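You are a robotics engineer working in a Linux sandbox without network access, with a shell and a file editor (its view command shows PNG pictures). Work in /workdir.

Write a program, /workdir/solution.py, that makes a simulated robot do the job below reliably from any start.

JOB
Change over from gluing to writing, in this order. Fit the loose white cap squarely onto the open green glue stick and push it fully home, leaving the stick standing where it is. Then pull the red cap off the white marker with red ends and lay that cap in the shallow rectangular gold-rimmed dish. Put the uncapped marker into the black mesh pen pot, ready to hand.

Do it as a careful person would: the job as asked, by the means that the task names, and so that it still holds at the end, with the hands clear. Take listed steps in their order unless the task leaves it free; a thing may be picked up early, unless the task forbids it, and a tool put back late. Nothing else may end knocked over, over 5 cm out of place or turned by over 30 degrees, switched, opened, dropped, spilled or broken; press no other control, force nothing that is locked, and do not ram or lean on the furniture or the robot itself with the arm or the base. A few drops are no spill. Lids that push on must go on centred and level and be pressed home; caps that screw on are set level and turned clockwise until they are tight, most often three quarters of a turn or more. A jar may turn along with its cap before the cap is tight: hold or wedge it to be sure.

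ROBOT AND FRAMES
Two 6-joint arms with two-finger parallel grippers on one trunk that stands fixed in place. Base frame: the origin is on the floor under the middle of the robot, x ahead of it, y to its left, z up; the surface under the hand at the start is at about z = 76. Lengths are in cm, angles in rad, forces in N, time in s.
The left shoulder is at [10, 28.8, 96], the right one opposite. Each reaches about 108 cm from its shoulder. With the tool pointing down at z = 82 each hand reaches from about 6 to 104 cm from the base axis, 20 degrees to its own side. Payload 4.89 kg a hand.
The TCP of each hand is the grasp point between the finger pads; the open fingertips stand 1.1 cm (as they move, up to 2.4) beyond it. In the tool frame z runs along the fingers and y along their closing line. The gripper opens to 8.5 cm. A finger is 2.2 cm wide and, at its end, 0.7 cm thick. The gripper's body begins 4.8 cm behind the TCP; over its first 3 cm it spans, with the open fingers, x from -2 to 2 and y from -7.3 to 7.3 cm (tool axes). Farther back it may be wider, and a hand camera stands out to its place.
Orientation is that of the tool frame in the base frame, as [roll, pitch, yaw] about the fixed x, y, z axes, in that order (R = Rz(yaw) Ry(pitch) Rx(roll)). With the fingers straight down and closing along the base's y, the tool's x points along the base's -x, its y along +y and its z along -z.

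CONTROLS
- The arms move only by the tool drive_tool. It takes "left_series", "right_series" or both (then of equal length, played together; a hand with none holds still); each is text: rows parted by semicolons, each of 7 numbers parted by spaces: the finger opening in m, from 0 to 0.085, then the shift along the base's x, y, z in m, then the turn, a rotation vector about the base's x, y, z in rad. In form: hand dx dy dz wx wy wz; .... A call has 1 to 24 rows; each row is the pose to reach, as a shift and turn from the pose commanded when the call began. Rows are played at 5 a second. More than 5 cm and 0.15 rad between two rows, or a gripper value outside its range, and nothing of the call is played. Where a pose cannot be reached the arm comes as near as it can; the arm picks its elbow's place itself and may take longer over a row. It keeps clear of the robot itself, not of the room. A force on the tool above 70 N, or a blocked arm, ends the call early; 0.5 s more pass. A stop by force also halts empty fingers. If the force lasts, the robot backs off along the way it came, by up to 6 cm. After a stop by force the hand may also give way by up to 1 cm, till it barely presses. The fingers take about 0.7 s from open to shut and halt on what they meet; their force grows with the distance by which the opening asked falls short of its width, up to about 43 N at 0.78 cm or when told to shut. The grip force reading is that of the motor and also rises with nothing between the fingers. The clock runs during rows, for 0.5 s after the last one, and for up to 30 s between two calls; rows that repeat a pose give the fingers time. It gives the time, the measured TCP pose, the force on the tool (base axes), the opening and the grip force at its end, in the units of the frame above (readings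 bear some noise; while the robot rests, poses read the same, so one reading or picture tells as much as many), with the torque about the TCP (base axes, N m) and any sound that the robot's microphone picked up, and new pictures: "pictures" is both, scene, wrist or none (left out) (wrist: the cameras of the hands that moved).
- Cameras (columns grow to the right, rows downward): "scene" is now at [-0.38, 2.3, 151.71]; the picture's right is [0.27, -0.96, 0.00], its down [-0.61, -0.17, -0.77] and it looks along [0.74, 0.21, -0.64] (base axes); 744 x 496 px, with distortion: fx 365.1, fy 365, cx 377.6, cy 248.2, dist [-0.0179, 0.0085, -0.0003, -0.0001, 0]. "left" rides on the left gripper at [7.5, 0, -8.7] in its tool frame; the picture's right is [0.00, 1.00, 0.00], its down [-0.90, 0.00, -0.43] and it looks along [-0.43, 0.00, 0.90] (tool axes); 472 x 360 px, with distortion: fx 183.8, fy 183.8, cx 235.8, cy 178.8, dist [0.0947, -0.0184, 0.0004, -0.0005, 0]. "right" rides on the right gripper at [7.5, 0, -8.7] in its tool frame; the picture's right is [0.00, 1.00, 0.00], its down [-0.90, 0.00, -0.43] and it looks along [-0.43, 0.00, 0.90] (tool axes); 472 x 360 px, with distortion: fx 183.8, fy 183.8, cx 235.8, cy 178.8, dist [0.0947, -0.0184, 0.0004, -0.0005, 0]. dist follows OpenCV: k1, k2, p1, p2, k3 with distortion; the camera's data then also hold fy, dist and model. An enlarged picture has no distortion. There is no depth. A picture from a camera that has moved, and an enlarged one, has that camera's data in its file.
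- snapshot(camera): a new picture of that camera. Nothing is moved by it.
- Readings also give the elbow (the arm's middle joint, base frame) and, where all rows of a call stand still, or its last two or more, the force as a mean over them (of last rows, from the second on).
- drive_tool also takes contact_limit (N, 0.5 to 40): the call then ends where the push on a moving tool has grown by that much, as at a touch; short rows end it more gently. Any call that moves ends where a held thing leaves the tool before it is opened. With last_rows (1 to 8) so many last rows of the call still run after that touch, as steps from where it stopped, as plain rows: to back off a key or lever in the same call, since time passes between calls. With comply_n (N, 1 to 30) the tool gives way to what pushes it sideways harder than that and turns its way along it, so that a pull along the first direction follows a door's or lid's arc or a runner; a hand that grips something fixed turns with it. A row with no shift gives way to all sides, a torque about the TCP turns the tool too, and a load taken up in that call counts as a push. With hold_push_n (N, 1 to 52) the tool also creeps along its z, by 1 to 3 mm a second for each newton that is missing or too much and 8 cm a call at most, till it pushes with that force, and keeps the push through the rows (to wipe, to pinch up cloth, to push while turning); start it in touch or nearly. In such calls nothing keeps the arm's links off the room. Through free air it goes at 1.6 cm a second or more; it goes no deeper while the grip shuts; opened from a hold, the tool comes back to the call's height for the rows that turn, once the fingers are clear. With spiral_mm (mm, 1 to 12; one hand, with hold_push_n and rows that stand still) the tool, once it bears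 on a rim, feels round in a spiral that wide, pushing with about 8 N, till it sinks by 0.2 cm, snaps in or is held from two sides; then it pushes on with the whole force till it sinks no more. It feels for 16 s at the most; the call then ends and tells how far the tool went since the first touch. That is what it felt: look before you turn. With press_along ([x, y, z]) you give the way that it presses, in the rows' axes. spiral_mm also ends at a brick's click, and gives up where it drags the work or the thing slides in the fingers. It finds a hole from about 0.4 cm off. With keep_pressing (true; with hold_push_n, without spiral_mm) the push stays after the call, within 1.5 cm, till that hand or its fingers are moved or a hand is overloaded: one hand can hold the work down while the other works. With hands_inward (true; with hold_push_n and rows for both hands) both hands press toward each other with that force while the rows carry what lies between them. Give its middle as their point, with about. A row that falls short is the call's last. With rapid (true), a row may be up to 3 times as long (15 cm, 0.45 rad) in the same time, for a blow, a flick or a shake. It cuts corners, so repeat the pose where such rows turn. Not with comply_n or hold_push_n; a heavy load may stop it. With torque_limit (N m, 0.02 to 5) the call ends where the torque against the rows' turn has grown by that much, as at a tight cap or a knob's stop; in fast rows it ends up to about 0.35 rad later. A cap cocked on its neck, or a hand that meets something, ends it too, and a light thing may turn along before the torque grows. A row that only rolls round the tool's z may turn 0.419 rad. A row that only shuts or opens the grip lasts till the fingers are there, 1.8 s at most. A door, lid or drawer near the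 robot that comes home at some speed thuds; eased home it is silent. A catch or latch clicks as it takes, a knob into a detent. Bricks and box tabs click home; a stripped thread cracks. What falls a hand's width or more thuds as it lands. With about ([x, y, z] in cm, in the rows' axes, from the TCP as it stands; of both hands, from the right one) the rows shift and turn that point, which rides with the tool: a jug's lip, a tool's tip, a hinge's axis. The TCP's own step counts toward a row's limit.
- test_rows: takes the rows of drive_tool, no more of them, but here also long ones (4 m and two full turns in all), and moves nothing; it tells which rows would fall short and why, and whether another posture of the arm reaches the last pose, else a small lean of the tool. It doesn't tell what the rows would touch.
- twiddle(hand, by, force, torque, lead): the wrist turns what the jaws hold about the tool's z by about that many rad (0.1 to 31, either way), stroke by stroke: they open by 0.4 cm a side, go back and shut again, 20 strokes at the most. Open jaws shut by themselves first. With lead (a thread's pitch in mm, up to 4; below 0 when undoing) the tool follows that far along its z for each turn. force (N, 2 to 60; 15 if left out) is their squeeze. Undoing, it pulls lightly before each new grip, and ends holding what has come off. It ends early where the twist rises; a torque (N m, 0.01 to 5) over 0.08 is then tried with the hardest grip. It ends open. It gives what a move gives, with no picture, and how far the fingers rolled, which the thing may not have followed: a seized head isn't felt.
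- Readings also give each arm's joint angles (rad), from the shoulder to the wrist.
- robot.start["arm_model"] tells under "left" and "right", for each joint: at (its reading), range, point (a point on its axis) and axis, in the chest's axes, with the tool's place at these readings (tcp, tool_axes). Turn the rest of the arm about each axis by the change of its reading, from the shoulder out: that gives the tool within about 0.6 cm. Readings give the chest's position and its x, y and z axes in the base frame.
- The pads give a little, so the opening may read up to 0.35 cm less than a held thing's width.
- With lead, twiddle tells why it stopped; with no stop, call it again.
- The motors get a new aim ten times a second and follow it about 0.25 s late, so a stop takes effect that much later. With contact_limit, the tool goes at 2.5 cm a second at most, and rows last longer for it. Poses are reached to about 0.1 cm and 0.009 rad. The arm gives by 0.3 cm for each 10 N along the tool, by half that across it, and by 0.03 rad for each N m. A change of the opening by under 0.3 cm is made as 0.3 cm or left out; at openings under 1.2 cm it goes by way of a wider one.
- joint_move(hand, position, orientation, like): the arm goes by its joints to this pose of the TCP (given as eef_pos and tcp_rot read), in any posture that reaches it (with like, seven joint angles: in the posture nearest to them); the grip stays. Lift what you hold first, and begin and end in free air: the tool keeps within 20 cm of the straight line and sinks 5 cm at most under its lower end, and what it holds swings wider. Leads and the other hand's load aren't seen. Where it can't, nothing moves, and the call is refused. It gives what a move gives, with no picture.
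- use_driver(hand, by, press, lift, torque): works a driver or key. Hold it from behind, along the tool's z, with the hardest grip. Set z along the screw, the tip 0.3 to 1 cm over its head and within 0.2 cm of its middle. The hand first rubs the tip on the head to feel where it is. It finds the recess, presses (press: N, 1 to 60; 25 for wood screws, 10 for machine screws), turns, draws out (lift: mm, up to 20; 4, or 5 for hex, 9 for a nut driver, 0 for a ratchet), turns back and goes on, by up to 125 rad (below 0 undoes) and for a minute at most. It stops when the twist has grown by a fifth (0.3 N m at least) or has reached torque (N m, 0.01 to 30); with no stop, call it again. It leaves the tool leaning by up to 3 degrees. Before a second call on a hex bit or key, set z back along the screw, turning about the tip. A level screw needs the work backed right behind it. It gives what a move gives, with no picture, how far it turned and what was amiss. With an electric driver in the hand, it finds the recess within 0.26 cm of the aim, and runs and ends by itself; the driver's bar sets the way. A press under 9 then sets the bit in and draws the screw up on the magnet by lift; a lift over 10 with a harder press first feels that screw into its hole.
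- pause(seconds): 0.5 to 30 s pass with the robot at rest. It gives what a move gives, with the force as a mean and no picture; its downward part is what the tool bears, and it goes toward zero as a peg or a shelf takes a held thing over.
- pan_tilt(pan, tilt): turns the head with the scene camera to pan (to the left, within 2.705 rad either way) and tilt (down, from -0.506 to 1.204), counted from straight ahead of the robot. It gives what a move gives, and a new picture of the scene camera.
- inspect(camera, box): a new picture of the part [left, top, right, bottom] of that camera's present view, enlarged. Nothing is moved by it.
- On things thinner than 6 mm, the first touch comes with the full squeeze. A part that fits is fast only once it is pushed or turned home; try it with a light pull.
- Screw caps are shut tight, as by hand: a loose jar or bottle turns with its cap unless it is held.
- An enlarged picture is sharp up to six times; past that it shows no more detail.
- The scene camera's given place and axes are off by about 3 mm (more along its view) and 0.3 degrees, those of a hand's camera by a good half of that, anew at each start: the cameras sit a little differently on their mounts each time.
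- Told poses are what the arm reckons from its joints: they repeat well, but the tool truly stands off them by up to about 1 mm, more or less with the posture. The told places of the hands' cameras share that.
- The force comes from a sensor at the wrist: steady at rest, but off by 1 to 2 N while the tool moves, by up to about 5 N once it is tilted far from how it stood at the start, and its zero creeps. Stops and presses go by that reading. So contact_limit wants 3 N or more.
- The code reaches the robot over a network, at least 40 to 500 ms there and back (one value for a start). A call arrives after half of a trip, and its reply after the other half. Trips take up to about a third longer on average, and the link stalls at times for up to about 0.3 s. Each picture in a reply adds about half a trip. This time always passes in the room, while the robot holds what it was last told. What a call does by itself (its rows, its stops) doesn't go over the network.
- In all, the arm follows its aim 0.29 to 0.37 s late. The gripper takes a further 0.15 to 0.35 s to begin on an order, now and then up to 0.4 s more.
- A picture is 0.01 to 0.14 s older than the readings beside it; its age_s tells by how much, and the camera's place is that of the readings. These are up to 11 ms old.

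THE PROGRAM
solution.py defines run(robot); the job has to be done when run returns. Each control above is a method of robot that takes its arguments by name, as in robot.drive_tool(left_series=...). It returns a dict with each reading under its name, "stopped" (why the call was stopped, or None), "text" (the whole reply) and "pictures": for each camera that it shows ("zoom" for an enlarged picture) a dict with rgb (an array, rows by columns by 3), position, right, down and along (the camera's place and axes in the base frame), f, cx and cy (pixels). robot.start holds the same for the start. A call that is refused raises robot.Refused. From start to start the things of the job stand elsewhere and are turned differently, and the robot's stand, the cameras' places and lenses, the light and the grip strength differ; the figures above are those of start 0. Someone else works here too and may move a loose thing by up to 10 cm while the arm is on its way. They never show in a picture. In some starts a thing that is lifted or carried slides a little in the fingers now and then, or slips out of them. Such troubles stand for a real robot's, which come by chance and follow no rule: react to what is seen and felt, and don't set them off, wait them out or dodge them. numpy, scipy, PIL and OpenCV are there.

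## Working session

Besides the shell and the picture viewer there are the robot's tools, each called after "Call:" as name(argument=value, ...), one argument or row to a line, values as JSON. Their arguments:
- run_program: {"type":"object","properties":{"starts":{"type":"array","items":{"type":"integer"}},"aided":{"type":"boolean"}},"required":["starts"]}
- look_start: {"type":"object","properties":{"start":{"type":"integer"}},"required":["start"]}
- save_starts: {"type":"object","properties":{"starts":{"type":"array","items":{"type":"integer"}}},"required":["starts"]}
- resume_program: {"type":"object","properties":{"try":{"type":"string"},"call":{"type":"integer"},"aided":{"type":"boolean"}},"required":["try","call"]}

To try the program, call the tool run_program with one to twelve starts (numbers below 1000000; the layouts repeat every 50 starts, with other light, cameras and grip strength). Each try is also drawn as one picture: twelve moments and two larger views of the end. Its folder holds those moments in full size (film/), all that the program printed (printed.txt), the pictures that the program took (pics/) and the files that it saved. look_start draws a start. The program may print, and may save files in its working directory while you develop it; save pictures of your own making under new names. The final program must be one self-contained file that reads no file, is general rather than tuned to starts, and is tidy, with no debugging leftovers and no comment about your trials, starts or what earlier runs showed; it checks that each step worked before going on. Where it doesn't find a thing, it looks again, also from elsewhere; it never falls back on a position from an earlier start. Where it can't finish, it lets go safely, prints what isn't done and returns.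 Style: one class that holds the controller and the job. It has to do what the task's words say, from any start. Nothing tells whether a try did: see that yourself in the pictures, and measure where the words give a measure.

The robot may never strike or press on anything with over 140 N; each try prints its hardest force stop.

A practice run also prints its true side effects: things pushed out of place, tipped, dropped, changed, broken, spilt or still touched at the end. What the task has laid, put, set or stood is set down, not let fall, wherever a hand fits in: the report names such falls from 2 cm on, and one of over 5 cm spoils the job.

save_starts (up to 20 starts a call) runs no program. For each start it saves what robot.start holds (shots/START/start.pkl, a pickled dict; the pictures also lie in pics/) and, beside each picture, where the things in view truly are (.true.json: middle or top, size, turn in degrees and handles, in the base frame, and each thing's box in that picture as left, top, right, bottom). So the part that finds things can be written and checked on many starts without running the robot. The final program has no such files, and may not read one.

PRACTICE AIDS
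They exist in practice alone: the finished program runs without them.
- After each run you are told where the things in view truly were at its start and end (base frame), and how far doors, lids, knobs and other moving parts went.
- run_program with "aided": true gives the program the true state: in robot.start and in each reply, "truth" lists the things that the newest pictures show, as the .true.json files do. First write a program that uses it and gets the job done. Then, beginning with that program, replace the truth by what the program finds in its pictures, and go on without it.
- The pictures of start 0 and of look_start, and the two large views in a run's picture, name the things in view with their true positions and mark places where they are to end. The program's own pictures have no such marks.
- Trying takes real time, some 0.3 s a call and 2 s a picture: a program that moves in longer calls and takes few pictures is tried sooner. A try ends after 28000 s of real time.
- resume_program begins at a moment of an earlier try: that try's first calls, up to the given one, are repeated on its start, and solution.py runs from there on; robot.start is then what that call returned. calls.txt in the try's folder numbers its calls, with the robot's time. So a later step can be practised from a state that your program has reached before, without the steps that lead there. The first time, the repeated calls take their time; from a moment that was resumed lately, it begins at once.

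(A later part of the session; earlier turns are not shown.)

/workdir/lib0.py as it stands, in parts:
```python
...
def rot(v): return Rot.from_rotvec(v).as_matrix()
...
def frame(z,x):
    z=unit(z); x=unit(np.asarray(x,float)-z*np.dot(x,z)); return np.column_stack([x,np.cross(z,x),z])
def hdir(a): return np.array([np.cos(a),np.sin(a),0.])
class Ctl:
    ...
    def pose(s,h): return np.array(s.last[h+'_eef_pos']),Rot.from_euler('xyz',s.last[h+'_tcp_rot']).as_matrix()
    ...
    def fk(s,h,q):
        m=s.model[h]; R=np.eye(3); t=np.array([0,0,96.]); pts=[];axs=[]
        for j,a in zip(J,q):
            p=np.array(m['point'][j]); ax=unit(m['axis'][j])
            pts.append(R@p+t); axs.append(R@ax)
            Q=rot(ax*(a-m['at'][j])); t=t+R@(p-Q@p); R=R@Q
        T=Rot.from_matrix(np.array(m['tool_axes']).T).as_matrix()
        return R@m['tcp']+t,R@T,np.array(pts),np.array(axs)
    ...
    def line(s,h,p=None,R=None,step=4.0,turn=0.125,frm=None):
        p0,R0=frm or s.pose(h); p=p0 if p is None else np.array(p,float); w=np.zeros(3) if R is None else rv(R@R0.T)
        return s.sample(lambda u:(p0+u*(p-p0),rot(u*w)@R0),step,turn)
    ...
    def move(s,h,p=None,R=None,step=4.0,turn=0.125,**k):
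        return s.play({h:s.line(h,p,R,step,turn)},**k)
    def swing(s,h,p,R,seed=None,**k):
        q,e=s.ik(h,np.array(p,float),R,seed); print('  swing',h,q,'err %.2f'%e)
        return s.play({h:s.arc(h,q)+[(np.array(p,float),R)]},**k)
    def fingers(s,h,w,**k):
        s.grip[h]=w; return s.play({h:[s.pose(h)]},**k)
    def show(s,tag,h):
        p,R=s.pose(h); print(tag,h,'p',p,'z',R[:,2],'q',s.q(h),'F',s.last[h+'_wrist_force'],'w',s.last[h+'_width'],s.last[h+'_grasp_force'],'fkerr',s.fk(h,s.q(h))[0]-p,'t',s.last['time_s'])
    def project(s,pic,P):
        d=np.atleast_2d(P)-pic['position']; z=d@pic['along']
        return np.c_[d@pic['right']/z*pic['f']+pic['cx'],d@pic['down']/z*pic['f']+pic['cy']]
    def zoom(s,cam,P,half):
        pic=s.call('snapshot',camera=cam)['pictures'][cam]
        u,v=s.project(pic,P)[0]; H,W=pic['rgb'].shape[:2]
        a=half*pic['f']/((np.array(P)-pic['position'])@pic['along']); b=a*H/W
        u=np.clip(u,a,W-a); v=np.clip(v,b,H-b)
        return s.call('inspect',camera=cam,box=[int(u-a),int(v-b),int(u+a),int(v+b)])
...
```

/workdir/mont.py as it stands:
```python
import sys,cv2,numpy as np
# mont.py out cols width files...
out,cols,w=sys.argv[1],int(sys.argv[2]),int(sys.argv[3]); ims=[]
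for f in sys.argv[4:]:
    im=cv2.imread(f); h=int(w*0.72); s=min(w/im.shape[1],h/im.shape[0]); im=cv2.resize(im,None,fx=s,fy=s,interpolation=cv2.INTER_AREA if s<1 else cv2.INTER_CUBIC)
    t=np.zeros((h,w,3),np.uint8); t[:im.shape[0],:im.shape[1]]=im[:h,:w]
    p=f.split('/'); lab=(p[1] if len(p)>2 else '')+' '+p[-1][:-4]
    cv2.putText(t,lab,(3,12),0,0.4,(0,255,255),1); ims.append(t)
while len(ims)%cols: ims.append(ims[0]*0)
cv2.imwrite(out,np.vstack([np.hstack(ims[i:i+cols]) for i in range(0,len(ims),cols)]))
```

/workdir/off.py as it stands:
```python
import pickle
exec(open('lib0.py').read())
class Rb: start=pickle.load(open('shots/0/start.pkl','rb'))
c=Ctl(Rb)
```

View /workdir/v/m.png

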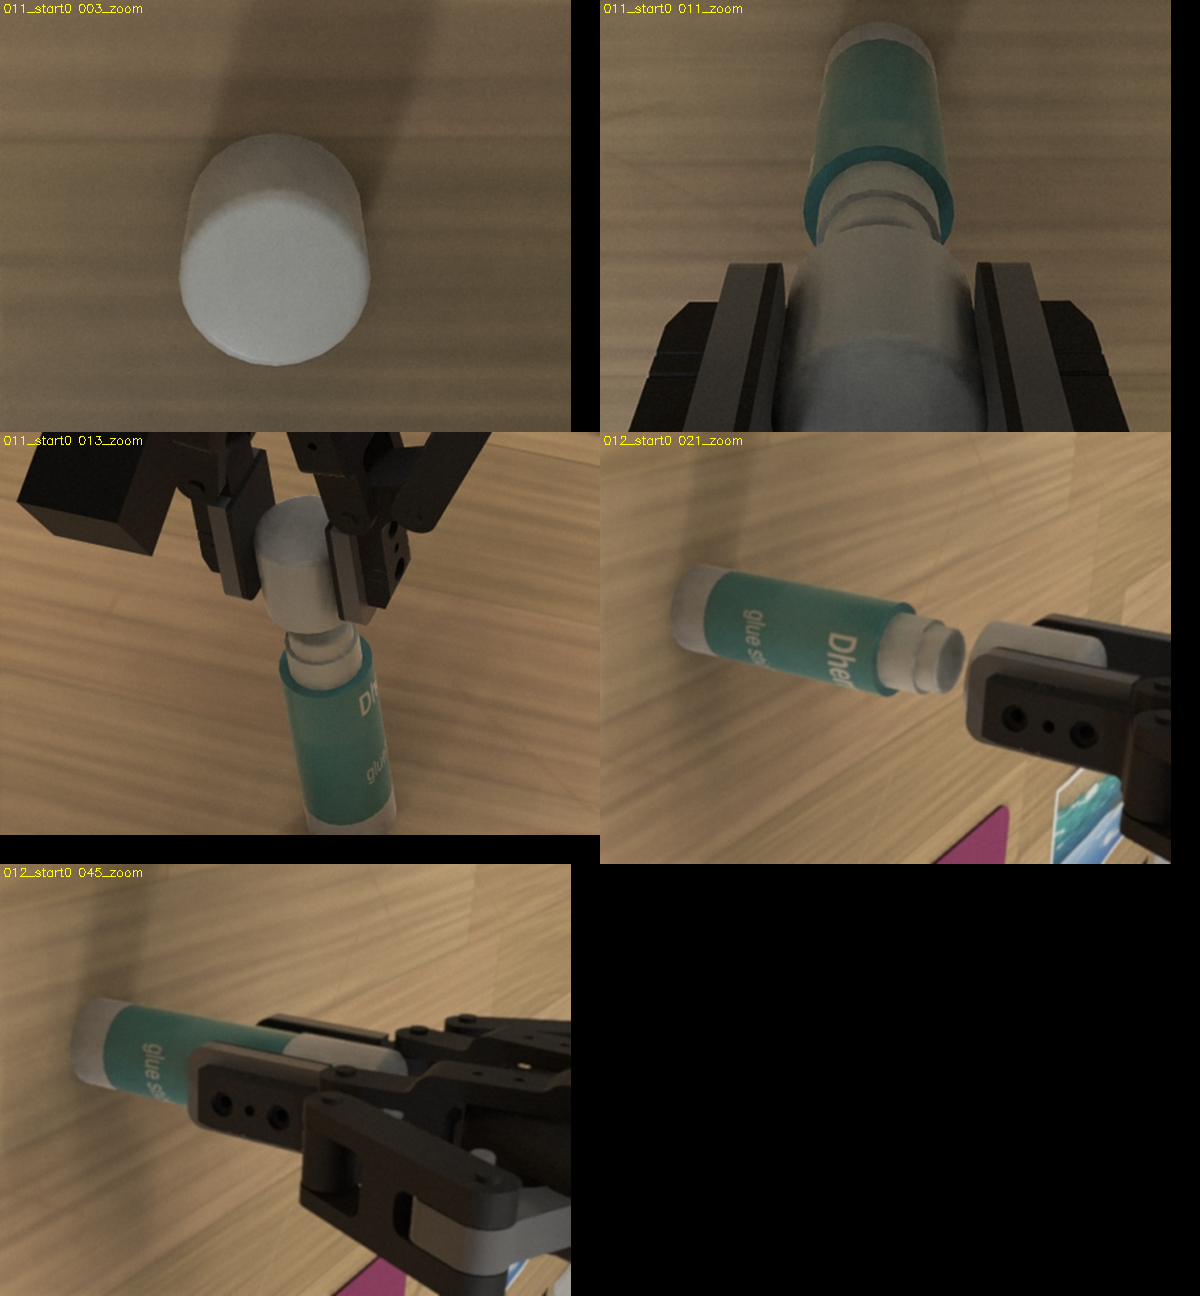

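```bash
cd /workdir; cat > e5.py <<'E'
def run(robot):
    c=Ctl(robot); c.grip={'left':0,'right':0}
    a=hdir(np.radians(55))
    def rel(tag):
        T={t['name']:t for t in c.last['truth']}
        if 'red marker cap' not in T: print(tag,'no cap'); return 9
        p,R=c.pose('right'); d=np.array(T['red marker cap']['centre'])-T['red marker']['centre']
        print(tag,T['red marker cap']['centre'],'droop',T['red marker cap']['tilt']-T['red marker']['tilt'],[l for l in c.last['text'].split('\n') if 'hear' in l] or '',end=' | ')
        return np.linalg.norm(d)-5.3
    pl=c.pose('left')[0]; p,R=c.pose('right'); side=np.cross(Z,a)
    gap=0.92
    c.move('left',pl-(4.1-gap)*a,step=0.5,pictures='scene'); rel('set %.1f'%gap)
    c.fingers('left',4); rel('open')
    c.move('left',c.pose('left')[0]+8*Z+5*a,step=2); c.move('left',[60,45,112])
    az=np.radians(22); s=np.radians(30); u=hdir(az)*np.cos(s)-Z*np.sin(s)
    R=rot(u*-0.3)@frame(u,Z); nib=np.array([113.2,-4.3,79.6]); p=nib-13.1*u
    c.swing('right',p-8*hdir(az)+8*Z,R); rel('near')
    c.move('right',p,R,step=2,pictures='both'); rel('there'); c.show('','right')
    c.zoom('right',nib,7)
    for i in range(20):
        c.move('right',p,rot(R[:,2]*(-1.0 if i%2==0 else 0))@R)
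        g=rel('roll %d'%i)
        if abs(g)>1.8: break
    c.zoom('right',nib,7)
    c.move('right',p-6*u+2*Z,R,step=2); rel('back')
    c.zoom('right',nib,7)
E
cat lib0.py e5.py > solution.py
```

```text
(no output)
```

Call:
resume_program(
  try="006_start0",
  call=26,
  aided=true,
)

```text
start 0: the program ran to its end; ended at 122 s after 33 calls; force stops 0; side effects: pen pot was pushed out of place; red marker is still touched; picture: runs/013_start0/film.png
truly, at the start (base frame, cm): glue stick middle [52.3, 33.2, 80.1], turned -137.0 degrees; red marker middle [60.1, 9.1, 76.8], turned 0.0 degrees; gold-rimmed dish middle [115.8, 0.7, 77.1], turned -90.0 degrees; pen pot middle [73.7, -23.0, 80.9], turned 25.0 degrees; glue stick cap middle [62.0, 27.0, 77.3], turned -90.0 degrees
truly, at the end (base frame, cm): glue stick middle [52.3, 33.2, 80.1], turned -137.0 degrees; red marker middle [103.4, -8.1, 87.6], turned -104.0 degrees; gold-rimmed dish middle [115.8, 0.7, 77.1], turned -90.0 degrees; pen pot middle [67.2, -27.4, 80.9], turned 71.0 degrees; black offcut middle [95.6, -3.1, 76.6], its own corners [[90.7, -0.3, 76.4], [94.5, -8.6, 76.3], [100.5, -5.9, 76.5], [96.7, 2.4, 76.5]], 100% lying open; gold button middle [88.6, -10.2, 76.8], turned 29.0 degrees; pencil middle [98.0, -19.0, 76.4], turned -2.0 degrees; camper card middle [104.6, -3.3, 76.6], its own corners [[99.8, 0.8, 76.5], [99.3, -6.8, 76.7], [109.5, -7.4, 76.5], [110.0, 0.1, 76.4]], 100% lying open; card with little trees middle [105.4, -2.8, 76.5], its own corners [[100.3, 1.1, 76.4], [100.2, -6.5, 76.6], [110.4, -6.6, 76.3], [110.5, 0.9, 76.3]], 100% lying open; clear charm box middle [86.5, -7.9, 77.6], turned -102.0 degrees; gold button middle [86.6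, -7.7, 76.8], turned 12.0 degrees; peach striped card middle [105.2, -1.9, 76.3], its own corners [[100.0, 1.8, 76.3], [100.1, -5.8, 76.6], [110.3, -5.7, 76.3], [110.2, 1.9, 76.3]], 100% lying open; gold button middle [87.0, -5.7, 76.8], turned -5.0 degrees; gold button middle [86.2, -6.5, 77.1], turned 80.0 degrees; trimmer rail middle [89.3, 0.8, 77.8], turned to -0.0 degrees (shut 0.0, open 100.0); gold button middle [84.6, -8.1, 76.8], turned -22.0 degrees
truly, parts that move: trimmer rail turns from 0 (shut) to 100 (open) degrees: -0 at the start, -0 to -0 on the way, -0 at the end; width stop slides from 0 (shut) to 90 (open) mm: 0 at the start, 0 to 0 on the way, 0 at the end
set 0.9 [74.4, 8.5, 104.1] droop 0  | open [74.3, 8.5, 104.0] droop 4  |   swing right [0.13 0.97 1.22 3.22 1.35 2.71] err 0.00
near [105.8, -7.2, 87.4] droop 6  |   stopped: stopped in row 8 (right hand): the arm was blocked (forearm on something outside); the commanded pose is now the measured one
there [112.9, -3.9, 82.1] droop 6  |  right p [102.3   -8.35  88.68] z [ 0.81  0.33 -0.48] q [0.16 1.24 0.82 3.11 1.37 2.72] F [-0.2, -0.5, -1.4] w 1.39 42.7 fkerr [ 0.05 -0.05 -0.02] t 61.5
  stopped: stopped in row 9 (right hand): the arm was blocked (forearm on something outside); the commanded pose is now the measured one
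roll 0 [113.4, -3.7, 82.2] droop 5  |   stopped: stopped in row 8 (right hand): the arm was blocked (forearm on something outside); the commanded pose is now the measured one
roll 1 [113.5, -3.5, 82.2] droop 6  |   stopped: stopped in row 10 (right hand): the arm was blocked (forearm on something outside); the commanded pose is now the measured one
roll 2 [113.6, -3.8, 82.0] droop 5  |   stopped: stopped in row 10 (right hand): the arm was blocked (forearm on something outside); the commanded pose is now the measured one
roll 3 [113.6, -3.6, 82.1] droop 7  | roll 4 [113.2, -4.3, 78.9] droop 7  | roll 5 [113.2, -4.0, 79.3] droop 9  | roll 6 [113.2, -4.3, 79.2] droop 8  | roll 7 [113.1, -4.0, 79.1] droop 12  | roll 8 [113.4, -4.3, 78.6] droop 22  | roll 9 [113.5, -4.1, 78.5] droop 20  | roll 10 [113.4, -4.1, 78.5] droop 16  | roll 11 [113.5, -4.1, 78.5] droop 19  | roll 12 [113.5, -4.0, 78.5] droop 19  | roll 13 [113.4, -4.1, 78.5] droop 17  | roll 14 [113.5, -4.1, 78.5] droop 18  | roll 15 [113.4, -4.1, 78.5] droop 17  | roll 16 [113.4, -4.0, 78.5] droop 17  | roll 17 [113.4, -4.1, 78.5] droop 17  | roll 18 [113.4, -4.1, 78.5] droop 16  | roll 19 [113.5, -4.1, 78.5] droop 18  | back no cap
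```

```bash
cd /workdir; python3 mont.py v/m.png 2 500 runs/013_start0/pics/*_zoom.png runs/013_start0/film/$(ls runs/013_start0/film | tail -1)
```

```text
(no output)
```

View /workdir/v/m.png

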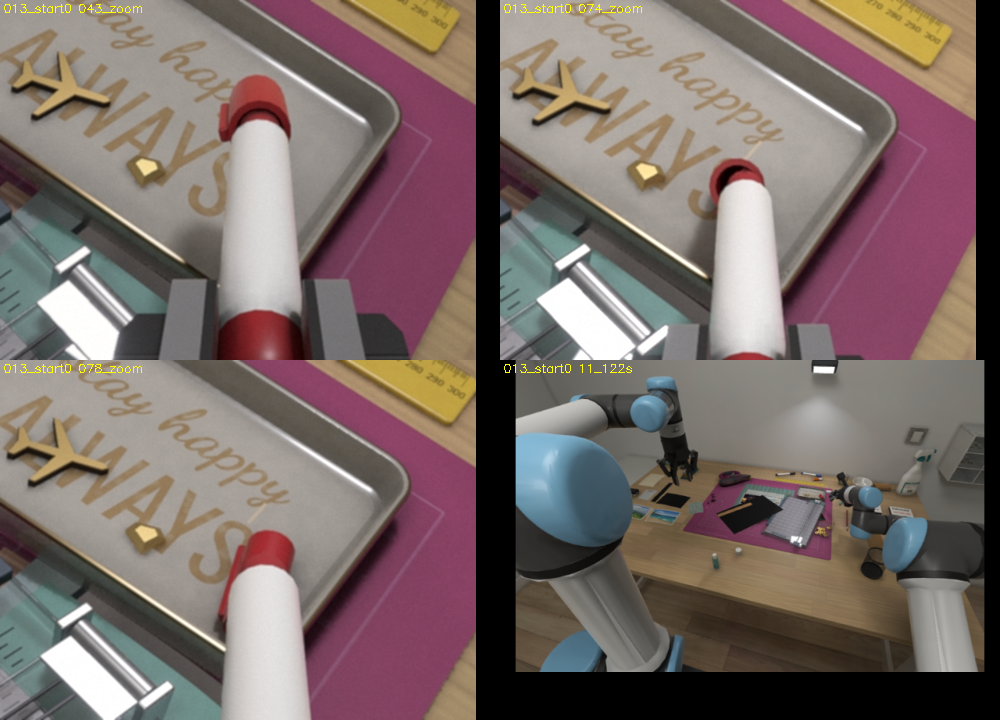

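```bash
cd /workdir; cat > t3.py <<'E'
exec(open('off.py').read())
q=[0.16,1.24,0.82,3.11,1.37,2.72]
p,R,pts,ax=c.fk('right',q); print(pts)
th=np.linspace(0,6.28,60); rim=np.c_[73.7+4*np.cos(th),-23+4*np.sin(th),85.8+0*th]
def sd(a,b,P):
    t=np.clip((P-a)@(b-a)/((b-a)@(b-a)),0,1); return np.linalg.norm(P-a-t[:,None]*(b-a),axis=1).min()
print('forearm',sd(pts[2],pts[3],rim),'w1',sd(pts[3],pts[4],rim))
import json
pic=json.load(open('runs/013_start0/pics/000_scene.json'))
im=cv2.imread('shots/1/pics/000_scene.png'); d=pickle.load(open('shots/1/start.pkl','rb')); pic=d['pictures']['scene']
im=cv2.resize(im,None,fx=3,fy=3,interpolation=cv2.INTER_CUBIC)
for h in ('left','right'):
    p,R,pts,ax=c.fk(h,np.array(d[h+'_joint angles'])[J])
    w3=p-24.2*R[:,2]
    P=np.array([pts[2],pts[3],pts[4],w3,p-14.2*R[:,2],p])
    uv=c.project(pic,P)*3+1
    for i,(x,u) in enumerate(zip(P,uv)):
        cv2.circle(im,tuple(u.astype(int)),int(3*4*pic['f']/((x-pic['position'])@pic['along'])),(0,0,255),1)
        if i: cv2.line(im,tuple(uv[i-1].astype(int)),tuple(u.astype(int)),(0,255,0),1)
cv2.imwrite('v/m.png',cv2.resize(im[150:900],None,fx=.6,fy=.6,interpolation=cv2.INTER_AREA))
E
python3 t3.py
```

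```text
[[  6.   -42.    96.  ]
 [  3.8  -28.37  96.  ]
 [ 45.57 -34.91 109.81]
 [ 79.73 -29.39  91.38]
 [ 77.71 -16.86  91.38]
 [ 90.7  -12.75  95.18]]
forearm 7.357537942902191 w1 5.659739665094633Traceback (most recent call last):
  File "/workdir/t3.py", line 9, in <module>
    pic=json.load(open('runs/013_start0/pics/000_scene.json'))
                  ~~~~^^^^^^^^^^^^^^^^^^^^^^^^^^^^^^^^^^^^^^^
FileNotFoundError: [Errno 2] No such file or directory: 'runs/013_start0/pics/000_scene.json'
```

View /workdir/v/m.png

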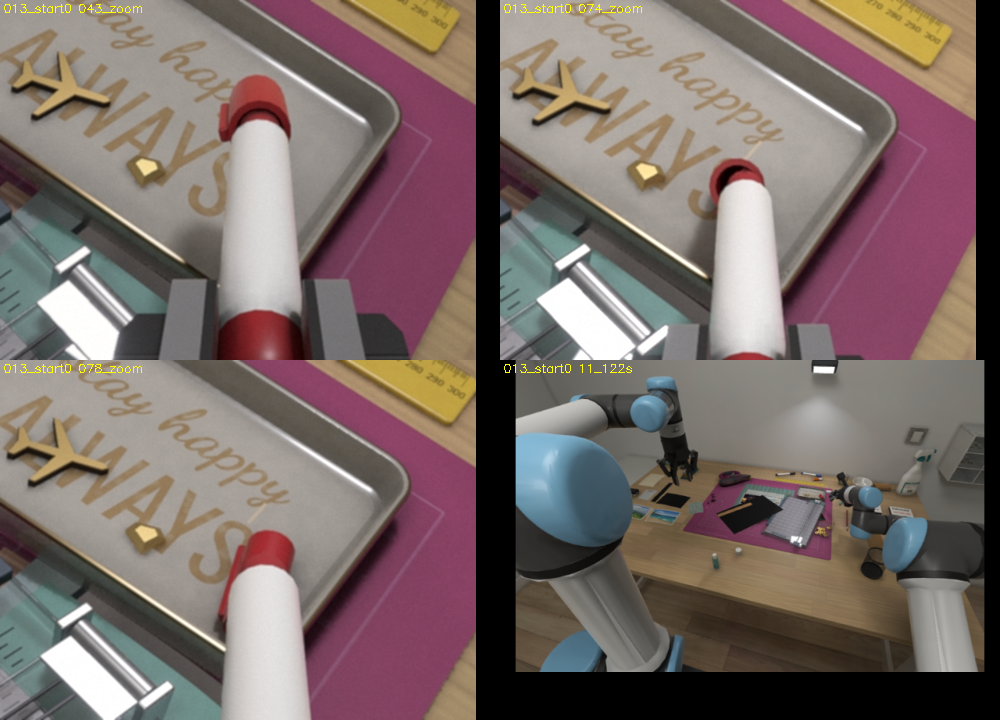

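```bash
cd /workdir; sed -i "/runs\/013_start0/d" t3.py; python3 t3.py >/dev/null
```

```text
(no output)
```

View /workdir/v/m.png

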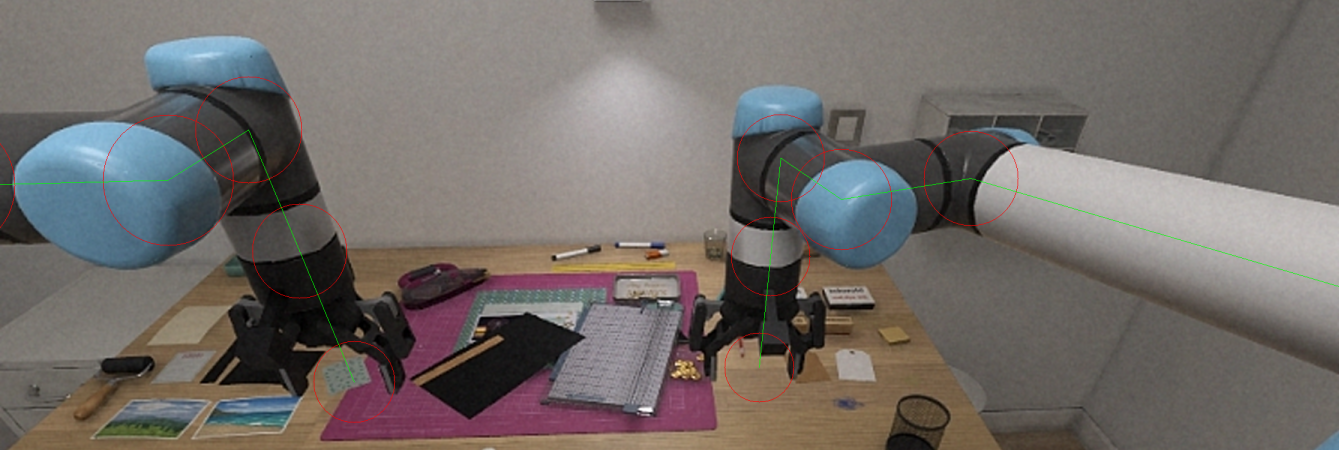

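```bash
cd /workdir; mkdir -p src; cat > src/a_head.py <<'E'
import itertools

import cv2
import numpy as np
from scipy.spatial.transform import Rotation

X, Y, Z = np.eye(3)
HANDS = ("left", "right")
OTHER = {"left": "right", "right": "left"}
INWARD = {"left": -1.0, "right": 1.0}
JOINTS = [0, 1, 3, 4, 5, 6]

# Sizes in cm.
TABLE = 76.0
FINGERTIP = 2.35
LINK_R = 4.1
STICK_R, STICK_H, STICK_BAND = 1.25, 8.3, (1.0, 6.65)
LID_R, LID_H = 1.32, 2.7
MARKER_R, MARKER_L, BARREL = 0.7, 12.2, (1.3, 9.55)
CAP_R, CAP_L = 0.85, 3.7
POT_R, POT_H, POT_FLOOR = 4.0, 9.8, 0.7
DISH_HALF, DISH_CORNER, DISH_RIM, DISH_FLOOR = np.array([5.6, 7.9]), 1.7, 78.0, 76.6


def unit(v):
    v = np.asarray(v, float)
    return v / np.linalg.norm(v)


def heading(angle, slope=0.0):
    """Unit vector at this azimuth that points down by slope."""
    return np.array([np.cos(angle) * np.cos(slope), np.sin(angle) * np.cos(slope), -np.sin(slope)])


def azimuth(v):
    return np.arctan2(v[1], v[0])


def turn(vector):
    return Rotation.from_rotvec(vector).as_matrix()


def turn_between(start, end):
    return Rotation.from_matrix(end @ start.T).as_rotvec()


def frame(z, x):
    """Tool axes with the fingers along z and the camera toward x."""
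    z = unit(z)
    x = unit(x - z * np.dot(x, z))
    return np.column_stack([x, np.cross(z, x), z])


def at_height(xy, z):
    return np.array([xy[0], xy[1], z], float)


def beads(start, end, radius, count):
    """Spheres (x, y, z, r) in a row."""
    return np.column_stack([np.linspace(start, end, count), np.full(count, radius)])


class Trouble(Exception):
    """A step did not work."""


E
cat > src/b_motion.py <<'E'
class Job:
    def __init__(self, robot):
        self.robot = robot
        self.last = robot.start
        self.opening = {hand: 8.5 for hand in HANDS}
        self.load = {hand: np.zeros((0, 4)) for hand in HANDS}
        self.posts = {}
        model = robot.start["arm_model"]["right"]
        points = np.array(model["point"])[JOINTS]
        across = unit(model["axis"][1])
        self.limits = np.array(model["range"])[JOINTS]
        self.root = points[0] + np.round(robot.start["chest position"])
        self.upper = np.linalg.norm(np.cross(points[2] - points[1], across))
        self.fore = np.linalg.norm(np.cross(points[3] - points[2], across))
        self.fore_offset = (points[3] - points[0]) @ across
        self.offset = (points[4] - points[0]) @ across
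        self.knuckle = abs((points[5] - points[4]) @ unit(model["axis"][5]))
        self.tool = (model["tcp"] - points[4]) @ unit(model["tool_axes"][2])

    # ---- kinematics: the left arm is the mirror image of the right one ----

    def chain(self, hand, q):
        """Tool pose and the points shoulder, elbow, wrist 1, 2 and 3 at joint angles q."""
        ahead, side = heading(q[0]), heading(q[0] + np.pi / 2)
        shoulder = self.root + self.fore_offset * side
        elbow = shoulder + self.upper * (np.sin(q[1]) * ahead + np.cos(q[1]) * Z)
        wrist1 = elbow + self.fore * (np.sin(q[1] + q[2]) * ahead + np.cos(q[1] + q[2]) * Z)
        wrist2 = wrist1 + (self.offset - self.fore_offset) * side
        pitch = q[3] - q[1] - q[2]
        knuckle = np.cos(pitch) * ahead + np.sin(pitch) * Z
        z = np.sin(q[4]) * (np.sin(pitch) * ahead - np.cos(pitch) * Z) + np.cos(q[4]) * side
        x = -np.cos(q[5]) * knuckle - np.sin(q[5]) * np.cross(z, knuckle)
        wrist3 = wrist2 + self.knuckle * knuckle
        mirror = np.array([1.0, INWARD[hand], 1.0])
        points = np.array([shoulder, elbow, wrist1, wrist2, wrist3]) * mirror
        return (wrist3 + self.tool * z) * mirror, frame(z * mirror, x * mirror), points

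    def solve(self, hand, p, R, bend=0.09):
        """Joint angles for a tool pose, with the elbow up and bent by at least bend; else None."""
        mirror = np.array([1.0, INWARD[hand], 1.0])
        z, x = R[:, 2] * mirror, R[:, 0] * mirror
        wrist3 = p * mirror - self.tool * z - self.root
        swing = azimuth(wrist3) - np.arcsin(min(1.0, self.offset / np.hypot(*wrist3[:2])))
        ahead, side = heading(swing), heading(swing + np.pi / 2)
        yaw = np.arccos(np.clip(z @ side, -1, 1))
        pitch = np.arctan2(z @ ahead, -z[2])
        knuckle = np.cos(pitch) * ahead + np.sin(pitch) * Z
        wrist1 = wrist3 - self.knuckle * knuckle
        out, up = wrist1 @ ahead, wrist1[2]
        cosine = (out ** 2 + up ** 2 - self.upper ** 2 - self.fore ** 2) / (2 * self.upper * self.fore)
        if not -1 < cosine <= np.cos(bend) or np.sin(yaw) < 0.3:
            return None
        elbow = np.arccos(cosine)
        lift = np.arctan2(out, up) - np.arctan2(self.fore * np.sin(elbow), self.upper + self.fore * cosine)
        roll = np.arctan2(-x @ np.cross(z, knuckle), -x @ knuckle)
        q = np.array([swing, lift, elbow, pitch + lift + elbow, yaw, roll])
        return q if np.all((q > self.limits[:, 0] + 0.02) & (q < self.limits[:, 1] - 0.02)) else None

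    def pose(self, hand):
        angles = self.last[hand + "_tcp_rot"]
        return np.array(self.last[hand + "_eef_pos"]), Rotation.from_euler("xyz", angles).as_matrix()

    def joints(self, hand):
        return np.array(self.last[hand + "_joint angles"])[JOINTS]

    def shoulder(self, hand):
        return self.root * [1.0, INWARD[hand], 1.0]

    def outward(self, hand, point):
        """Azimuth from this arm's shoulder to a point."""
        return azimuth(point - self.shoulder(hand))

    # ---- clearance ----

    def hand_spheres(self, hand, p, R, opening=None):
        half = (self.opening[hand] if opening is None else opening) / 2
        rows = [beads([0, 0, -11.5], [0, 0, -self.tool], 3.9, 6),
                beads([4.0, 0, -9.7], [8.0, 0, -9.7], 2.6, 3)]
        for s in (-1, 1):
            rows += [beads([x, s * (half + 0.45), 1.85], [x, s * (half + 0.7), -1.5], 0.55, 4) for x in (-0.6, 0.6)]
            rows += [beads([0, s * (half + 1.0), -3.0], [0, s * (4.7 + 0.22 * half), -6.6], 1.6, 4),
                     beads([0, 0, -6.8], [0, s * (4.4 + 0.22 * half), -7.5], 2.0, 4)]
        spheres = np.vstack(rows + [self.load[hand]])
        return np.column_stack([spheres[:, :3] @ R.T + p, spheres[:, 3]])

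    def arm_spheres(self, hand, q, opening=None):
        p, R, (shoulder, elbow, wrist1, wrist2, wrist3) = self.chain(hand, q)
        knuckle, side = unit(wrist3 - wrist2), unit(wrist2 - wrist1)
        return np.vstack([beads(shoulder + 13 * side, elbow + 13 * side, 6.0, 9),
                          beads(elbow, wrist1, LINK_R, 17),
                          beads(wrist1 - 3.0 * side, wrist2, LINK_R, 8),
                          beads(wrist2 - 3.0 * knuckle, wrist3, LINK_R, 7),
                          beads(wrist3, wrist3 - 3.0 * R[:, 2], LINK_R, 2),
                          self.hand_spheres(hand, p, R, opening)])

    def clearance(self, spheres, skip=(), floor=None):
        """Least gap between spheres and the tall things, and a floor at this height if given."""
        gap = np.inf if floor is None else np.min(spheres[:, 2] - spheres[:, 3]) - floor
        for name, (centre, radius, top) in self.posts.items():
            if name not in skip:
                aside = np.hypot(*(spheres[:, :2] - centre[:2]).T) - radius
                above = spheres[:, 2] - top
                apart = np.hypot(np.maximum(aside, 0), np.maximum(above, 0)) + np.minimum(np.maximum(aside, above), 0)
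                gap = min(gap, np.min(apart - spheres[:, 3]))
        return gap

    @staticmethod
    def apart(one, two):
        distance = np.linalg.norm(one[:, None, :3] - two[None, :, :3], axis=2)
        return np.min(distance - one[:, None, 3] - two[None, :, 3])

    # ---- motion ----

    def call(self, name, **arguments):
        reply = getattr(self.robot, name)(**arguments)
        if "left_eef_pos" in reply:
            self.last = reply
        return reply

    def play(self, paths, may_stop=False, **options):
        """Drive the hands through lists of poses, one pose a row."""
        total, done = max(len(path) for path in paths.values()), 0
        while done < total:
            base = {hand: self.pose(hand) for hand in paths}
            rows = []
            while len(rows) < 24 and done < total:
                row = {}
                for hand, path in paths.items():
                    p, R = path[min(done, len(path) - 1)]
                    row[hand] = [self.opening[hand] / 100, *(p - base[hand][0]) / 100, *turn_between(base[hand][1], R)]
                if max(np.linalg.norm(values[4:]) for values in row.values()) > 2.0:
                    break
                rows.append(row)
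                done += 1
            series = {hand + "_series": ";".join(" ".join("%.5f" % v for v in row[hand]) for row in rows)
                      for hand in paths}
            reply = self.call("drive_tool", pictures="none", **series, **options)
            if reply["stopped"]:
                if may_stop:
                    break
                raise Trouble(reply["stopped"])
        return reply

    @staticmethod
    def sample(curve, step=4.0, swivel=0.125):
        """Poses along curve(0..1), easing in and out, no farther apart than step and swivel."""
        marks = np.linspace(0, 1, 41)
        poses = [curve(u) for u in marks]
        cost = np.cumsum([0] + [max(np.linalg.norm(a[0] - b[0]) / step,
                                    np.linalg.norm(turn_between(a[1], b[1])) / swivel, 1e-6)
                                for a, b in zip(poses, poses[1:])])
        count = int(np.ceil(cost[-1])) + 2
        pace = np.minimum(1, np.minimum(np.arange(1, count + 1), np.arange(count, 0, -1)) / 2.5)
        return [curve(u) for u in np.interp(np.cumsum(pace) / pace.sum() * cost[-1], cost, marks)]

    def line(self, start, end, step=4.0, swivel=0.125):
        spin = turn_between(start[1], end[1])
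        return self.sample(lambda u: (start[0] + u * (end[0] - start[0]), turn(u * spin) @ start[1]), step, swivel)

    def arc(self, hand, start, end, step=4.0, swivel=0.125):
        return self.sample(lambda u: self.chain(hand, start + u * (end - start))[:2], step, swivel)

    def move(self, hand, p, R=None, step=3.0, swivel=0.125, **options):
        now = self.pose(hand)
        return self.play({hand: self.line(now, (p, now[1] if R is None else R), step, swivel)}, **options)

    def shift(self, hand, by, step=3.0, **options):
        return self.move(hand, self.pose(hand)[0] + by, step=step, **options)

    def fingers(self, hand, opening):
        self.opening[hand] = opening
        self.play({hand: [self.pose(hand)]}, may_stop=True)
        return self.last[hand + "_width"]

    def raised(self, hand, q, rise):
        """Joint angles with the tool higher by rise, drawn toward the shoulder as far as that takes."""
        p, R, _ = self.chain(hand, q)
        back = -heading(self.outward(hand, p))
        found = (self.solve(hand, p + rise * Z + draw * back, R, 0.3) for draw in range(0, 40, 3))
        return next((angles for angles in found if angles is not None), q)

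    def travel(self, hand, p, R, step=4.0, swivel=0.125):
        """Go to a pose in free air by the joints, on a way that clears the things and the other arm."""
        start, goal = self.joints(hand), self.solve(hand, p, R)
        if goal is None:
            raise Trouble("a pose is out of the %s arm's reach" % hand)
        other = self.arm_spheres(OTHER[hand], self.joints(OTHER[hand]))

        def room(q):
            spheres = self.arm_spheres(hand, q)
            return min(self.clearance(spheres, floor=TABLE + 3), self.apart(spheres, other))

        def least_room(way):
            return min(room(q) for a, b in zip(way, way[1:])
                       for q in np.linspace(a, b, 3 + int(np.abs(b - a).max() / 0.08)))

        ways = [[start, goal]]
        for rise in (6, 14, 24):
            first, second = self.raised(hand, start, rise), self.raised(hand, goal, rise)
            ways += [[start, first, goal], [start, second, goal], [start, first, second, goal]]
        for inward in (0.2, 0.45):
            aside = np.array([inward, 0, 0, 0, 0, 0])
            ways.append([start, self.raised(hand, start, 10) - aside, self.raised(hand, goal, 10) - aside, goal])
        needed = min(2.5, room(start) - 0.2, room(goal) - 0.2)
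        way = next((way for way in ways if least_room(way) >= needed), None)
        if way is None:
            way = max(ways, key=least_room)
            if least_room(way) < min(needed, 0.5):
                raise Trouble("there is no clear way for the %s arm" % hand)
        path = [pose for a, b in zip(way, way[1:]) for pose in self.arc(hand, a, b, step, swivel)]
        self.play({hand: path[:-1] + [(p, R)]})

    def park_pose(self, hand):
        return np.array([44.0, -50.0 * INWARD[hand], 112.0]), frame(-Z, -X)

    def park(self, hand):
        self.travel(hand, *self.park_pose(hand))

E
cat > t4.py <<'E'
import pickle
exec(open('src/a_head.py').read()+open('src/b_motion.py').read())
np.set_printoptions(precision=3,suppress=True)
for s in (0,1,5,9):
    class Rb: start=pickle.load(open(f'shots/{s}/start.pkl','rb'))
    j=Job(Rb); print(j.root,j.upper,j.fore,j.fore_offset,j.offset,j.knuckle,j.tool)
    for h in HANDS:
        p,R,_=j.chain(h,j.joints(h)); P,RR=j.pose(h)
        print(h,p-P,turn_between(R,RR),j.solve(h,P,RR)-j.joints(h))
E
python3 t4.py
```

```text
[  6. -42.  96.] 42.50114544139674 39.20217397249566 0.7064492063779488 13.395204067947295 10.001616090966344 24.2076041208811
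left [ 0.004 -0.007 -0.091] [ 0.    -0.001 -0.001] [-0.    -0.001 -0.001 -0.001  0.    -0.001]
right [ 0.051 -0.02  -0.067] [ 0.    -0.001  0.   ] [ 0.001 -0.001 -0.    -0.     0.     0.   ]
[  6. -42.  96.] 42.502416045103004 39.20156246519639 0.7011408283455478 13.397774022354271 10.003486702208194 24.201224051754313
left [ 0.004  0.025 -0.049] [ 0.    -0.001 -0.001] [ 0.001 -0.    -0.001 -0.     0.     0.   ]
right [-0.052  0.031  0.01 ] [-0.001 -0.001 -0.001] [-0.     0.001 -0.     0.001  0.001  0.   ]
[  6. -42.  96.] 42.49720600417797 39.20212584606687 0.7027922093592073 13.401114923754191 9.990402512004668 24.20446357955376
left [ 0.018 -0.02  -0.038] [-0.001 -0.    -0.001] [-0.001 -0.    -0.001 -0.001 -0.001 -0.002]
right [-0.026  0.013  0.001] [0.    0.001 0.   ] [-0.001  0.001 -0.001 -0.001 -0.001 -0.001]
[  6. -42.  96.] 42.50050330591326 39.203675668601385 0.6985575761046088 13.405819205158513 10.001810373459776 24.20384224347108
left [ 0.03   0.002 -0.02 ] [-0.  0.  0.] [-0.    -0.001  0.    -0.001 -0.     0.   ]
right [-0.003  0.021 -0.019] [0.001 0.001 0.   ] [-0.001 -0.     0.    -0.    -0.001 -0.001]
```

```bash
cd /workdir; cat > src/x_dev.py <<'E'
    # ---- dev ----
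    def T(self):
        return {t['name']: t for t in self.last.get('truth', [])}
    def tv(self, name):
        t = self.T().get(name)
        return None if t is None else np.array(t['centre'])
    def log(self, tag, *a):
        print('%5.0f' % self.last['time_s'], tag, *a, *[l for l in self.last['text'].split('\n') if 'heard' in l])
    def rel(self, hand, name):
        p, R = self.pose(hand); v = self.tv(name)
        return None if v is None else (v - p) @ R
    def capinfo(self, dish=None):
        T = self.T(); t = T.get('red marker cap')
        if t is None: return 'no cap'
        s = 'cap %s tilt %s' % (t['centre'], t.get('tilt'))
        if 'red marker' in T: s += ' droop %d' % (t.get('tilt', 0) - T['red marker'].get('tilt', 0))
        return s
E
cat > src/d_rod.py <<'E'
    # ---- handling a rod: the marker or the pencil ----

    def carry(self, hand, tail, way, length, radius):
        """Note a rod in the hand; gives its tail and direction in the tool's frame."""
        p, R = self.pose(hand)
        tail, way = (tail - p) @ R, way @ R
        self.load[hand] = beads(tail, tail + length * way, radius, 10)
        return tail, way

    def rod_grips(self, hand, tail, way, spots, leans, opening):
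        """Grips from above on a lying rod, as (room, pose, spot, lean)."""
        level = unit(way * [1, 1, 0])
        for spot, lean, side in itertools.product(spots, leans, (1, -1)):
            z = np.sin(lean) * level - np.cos(lean) * Z
            R = frame(z, side * level)
            tip = at_height(tail + spot * way, TABLE + 0.14 + 1.1 * abs(np.sin(lean)))
            tip = tip + level * np.tan(lean) * ((tail + spot * way)[2] - tip[2])
            p = tip - FINGERTIP * z
            angles = [self.solve(hand, p + rise * Z, R, 0.25) for rise in (0, 4, 9)]
            if all(q is not None for q in angles):
                yield min(self.clearance(self.arm_spheres(hand, q, opening)) for q in angles), (p, R), spot, lean

    def meeting(self, taker):
        """Where a rod's tail is offered to this hand, and the way the rod then points."""
        return np.array([62.0, -6.0 * INWARD[taker], 104.0]), heading(0.8 * INWARD[taker])

    @staticmethod
    def holding_pose(tail_in_hand, way_in_hand, tail, way):
        """Tool pose that puts a rod held from above at this tail and level direction."""
        up_in_hand = unit(np.cross(np.cross(way_in_hand, -Z), way_in_hand))
        R = frame(way, Z) @ frame(way_in_hand, up_in_hand).T
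        return tail - R @ tail_in_hand, R

    def take_tail(self, hand, tail, way, bite):
        """Grip the last bite cm of a level rod with the fingers nearly along it."""
        R = frame(heading(azimuth(way), DIP), Z)
        grip = tail + bite * way - R @ [0.3, 0, FINGERTIP]
        self.opening[hand] = 3.2
        self.travel(hand, grip - 6 * R[:, 2], R)
        self.move(hand, grip, R, step=1.5)
        return self.fingers(hand, 0)

    def roll_pose(self, hand, plan, roll, offset=0.0):
        R = turn(-INWARD[hand] * roll * plan["z"]) @ frame(plan["z"], Z)
        return plan["point"] + offset - R @ plan["point_in_hand"], R

    def plan_delivery(self, hand, point_in_hand, height=79.6):
        """The pose that gets a held rod's point farthest, up to a cap's length, over the dish's rim."""
        centre, axes = self.dish
        side = -INWARD[hand] * np.sign(axes[1][1]) * axes[1]
        entry = at_height(centre - DISH_HALF[0] * axes[0] + (DISH_HALF[1] - 2.0) * side, height)
        radial, square = self.outward(hand, entry), azimuth(axes[0])
        for depth in np.arange(4.2, -0.1, -0.15):
            found = []
            for share, pitch in itertools.product((1, 0.5, 0), np.radians(np.arange(26, 52, 1.5))):
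                course = radial + share * (square - radial)
                plan = {"point": entry + depth * heading(course), "z": heading(course, pitch),
                        "point_in_hand": point_in_hand, "depth": depth, "hand": hand}
                angles = [self.solve(hand, *self.roll_pose(hand, plan, roll)) for roll in ROLLS]
                if all(q is not None for q in angles):
                    plan["room"] = min(self.clearance(self.arm_spheres(hand, q, 1.4)) for q in angles)
                    if plan["room"] > 0.9:
                        found.append((min(plan["room"], 2.5) + share - abs(pitch - 0.65), len(found), plan))
            if found:
                return max(found)[2]
        return None

E
cat >> src/a_head.py <<'E'
DIP = np.radians(12)
ROLLS = (0.15, 0.95)


E
cat > src/e6.py <<'E'
    def run(self):
        np.set_printoptions(precision=2, suppress=True, linewidth=150)
        T = self.T()
        self.posts = {'stick': (self.tv('glue stick'), 1.35, 85.4), 'pot': (self.tv('pen pot'), POT_R, TABLE + POT_H)}
        yaw = np.radians(T['gold-rimmed dish']['yaw'] + 90)
        e1 = heading(yaw); e1 *= np.sign(e1[0])
        self.dish = (self.tv('gold-rimmed dish'), (e1, np.cross(Z, e1)))
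        bite = 0.75
        pin = np.array([0.3, 0, FINGERTIP]) + (MARKER_L - bite) * np.array([np.sin(DIP), 0, np.cos(DIP)])
        plans = [p for p in (self.plan_delivery(h, pin, HEIGHT) for h in ('right', 'left')) if p]
        for p in plans: print(p['hand'], 'depth %.2f room %.1f' % (p['depth'], p['room']), p['z'])
        plan = max(plans, key=lambda p: min(p['depth'], 3.5)); B = plan['hand']; A = OTHER[B]
        way = unit([0, 1, 0.012]); tail = self.tv('red marker') - 6.1 * way
        self.park(B)
        room, (p, R), spot, lean = max(self.rod_grips(A, tail, way, np.arange(4.5, 12.1, 0.5), np.radians([0, -20, 20]), 3.4),
                                       key=lambda g: min(g[0], 2) - 0.05 * abs(g[2] - 6.5) - abs(g[3]))
        self.log('grip', room, spot, lean)
        self.opening[A] = 3.4
        self.travel(A, p + 9 * Z, R); self.log('hover', self.tv('red marker'))
        self.move(A, p, R, step=2); self.log('w', self.fingers(A, 0), self.last[A + '_grasp_force'], self.rel(A, 'red marker'))
        th, wh = self.carry(A, tail, way, 13.25, 0.85)
        self.shift(A, 9 * Z)
        tail, way = self.meeting(B)
        self.travel(A, *self.holding_pose(th, wh, tail, way)); self.call('snapshot', camera='scene')
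        self.log('offered', self.rel(A, 'red marker'), self.T()['red marker']['tilt'], self.tv('red marker') - 6.1 * way - tail)
        self.load[A] = self.load[A][:0]
        self.log('tail', self.take_tail(B, tail, way, bite), self.rel(B, 'red marker'))
        th, wh = self.carry(B, tail, way, 14.3, 0.9)
        self.fingers(A, 3.4)
        self.move(A, tail + 11.5 * way + 1.5 * Z, frame(-Z, self.pose(A)[1][:, 0]), step=2)
        self.log('cap', self.fingers(A, 0), self.rel(B, 'red marker'), self.capinfo())
        d0 = (self.pose(A)[0] - self.pose(B)[0]) @ way
        self.shift(A, 0.9 * way, step=0.3); self.log('pop', (self.pose(A)[0] - self.pose(B)[0]) @ way - d0)
        for i in range(3):
            err = GAP - ((self.pose(A)[0] - self.pose(B)[0]) @ way - d0)
            if abs(err) < 0.025: break
            self.shift(A, err * way)
        self.log('gap', i, (self.pose(A)[0] - self.pose(B)[0]) @ way - d0)
        self.fingers(A, 3.6); self.shift(A, 5 * Z); self.park(A)
        self.log('loose', self.rel(B, 'red marker'), self.capinfo())
        back = -heading(azimuth(plan['z']))
        self.travel(B, *self.roll_pose(B, plan, ROLLS[0], 4 * back + 4 * Z), step=3, swivel=0.1)
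        self.call('snapshot', camera=B)
        self.log('near', self.rel(B, 'red marker'), self.capinfo())
        p, R = self.roll_pose(B, plan, ROLLS[0])
        self.play({B: self.arc(B, self.joints(B), self.solve(B, p, R), 1.0) + [(p, R)]})
        self.log('there', self.pose(B)[0] - p, self.joints(B), self.capinfo())
        for i in range(12):
            self.play({B: self.sample(lambda u: self.roll_pose(B, plan, ROLLS[0] + (ROLLS[1] - ROLLS[0]) * u), 4, 0.135)
                          + self.sample(lambda u: self.roll_pose(B, plan, ROLLS[1] + (ROLLS[0] - ROLLS[1]) * u), 4, 0.135)})
            T = self.T()
            if 'red marker cap' not in T or self.tv('red marker cap')[2] < HEIGHT - 1.0: break
        self.log('rolled', i + 1, self.capinfo())
        self.zoomat(B, plan['point'], 6)
        self.move(B, *self.roll_pose(B, plan, ROLLS[0], 2.5 * back + 0.8 * Z), step=0.7)
        self.move(B, *self.roll_pose(B, plan, ROLLS[0], 5 * back + 5 * Z + 4 * INWARD[B] * Y), step=2)
        self.zoomat(B, at_height(plan['point'], 77.5), 6)
        self.log('end', self.capinfo(), 'rim x', self.dish[0][0] - 5.6)

    def zoomat(self, cam, P, half):
        pic = self.call('snapshot', camera=cam)['pictures'][cam]
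        d = P - pic['position']; z = d @ pic['along']
        u, v = d @ pic['right'] / z * pic['f'] + pic['cx'], d @ pic['down'] / z * pic['f'] + pic['cy']
        a = half * pic['f'] / z; b = a * 0.76
        return self.call('inspect', camera=cam, box=[int(u - a), int(v - b), int(u + a), int(v + b)])

GAP, HEIGHT = 1.04, 79.6
def run(robot):
    Job(robot).run()
E
cat src/a_head.py src/b_motion.py src/d_rod.py src/x_dev.py src/e6.py > solution.py
cat > show.sh <<'E'
#!/bin/bash
for d in "$@"; do echo "== $d"; cat runs/$d/printed.txt | cut -c1-220; done
E
chmod +x show.sh
```

```text
(no output)
```

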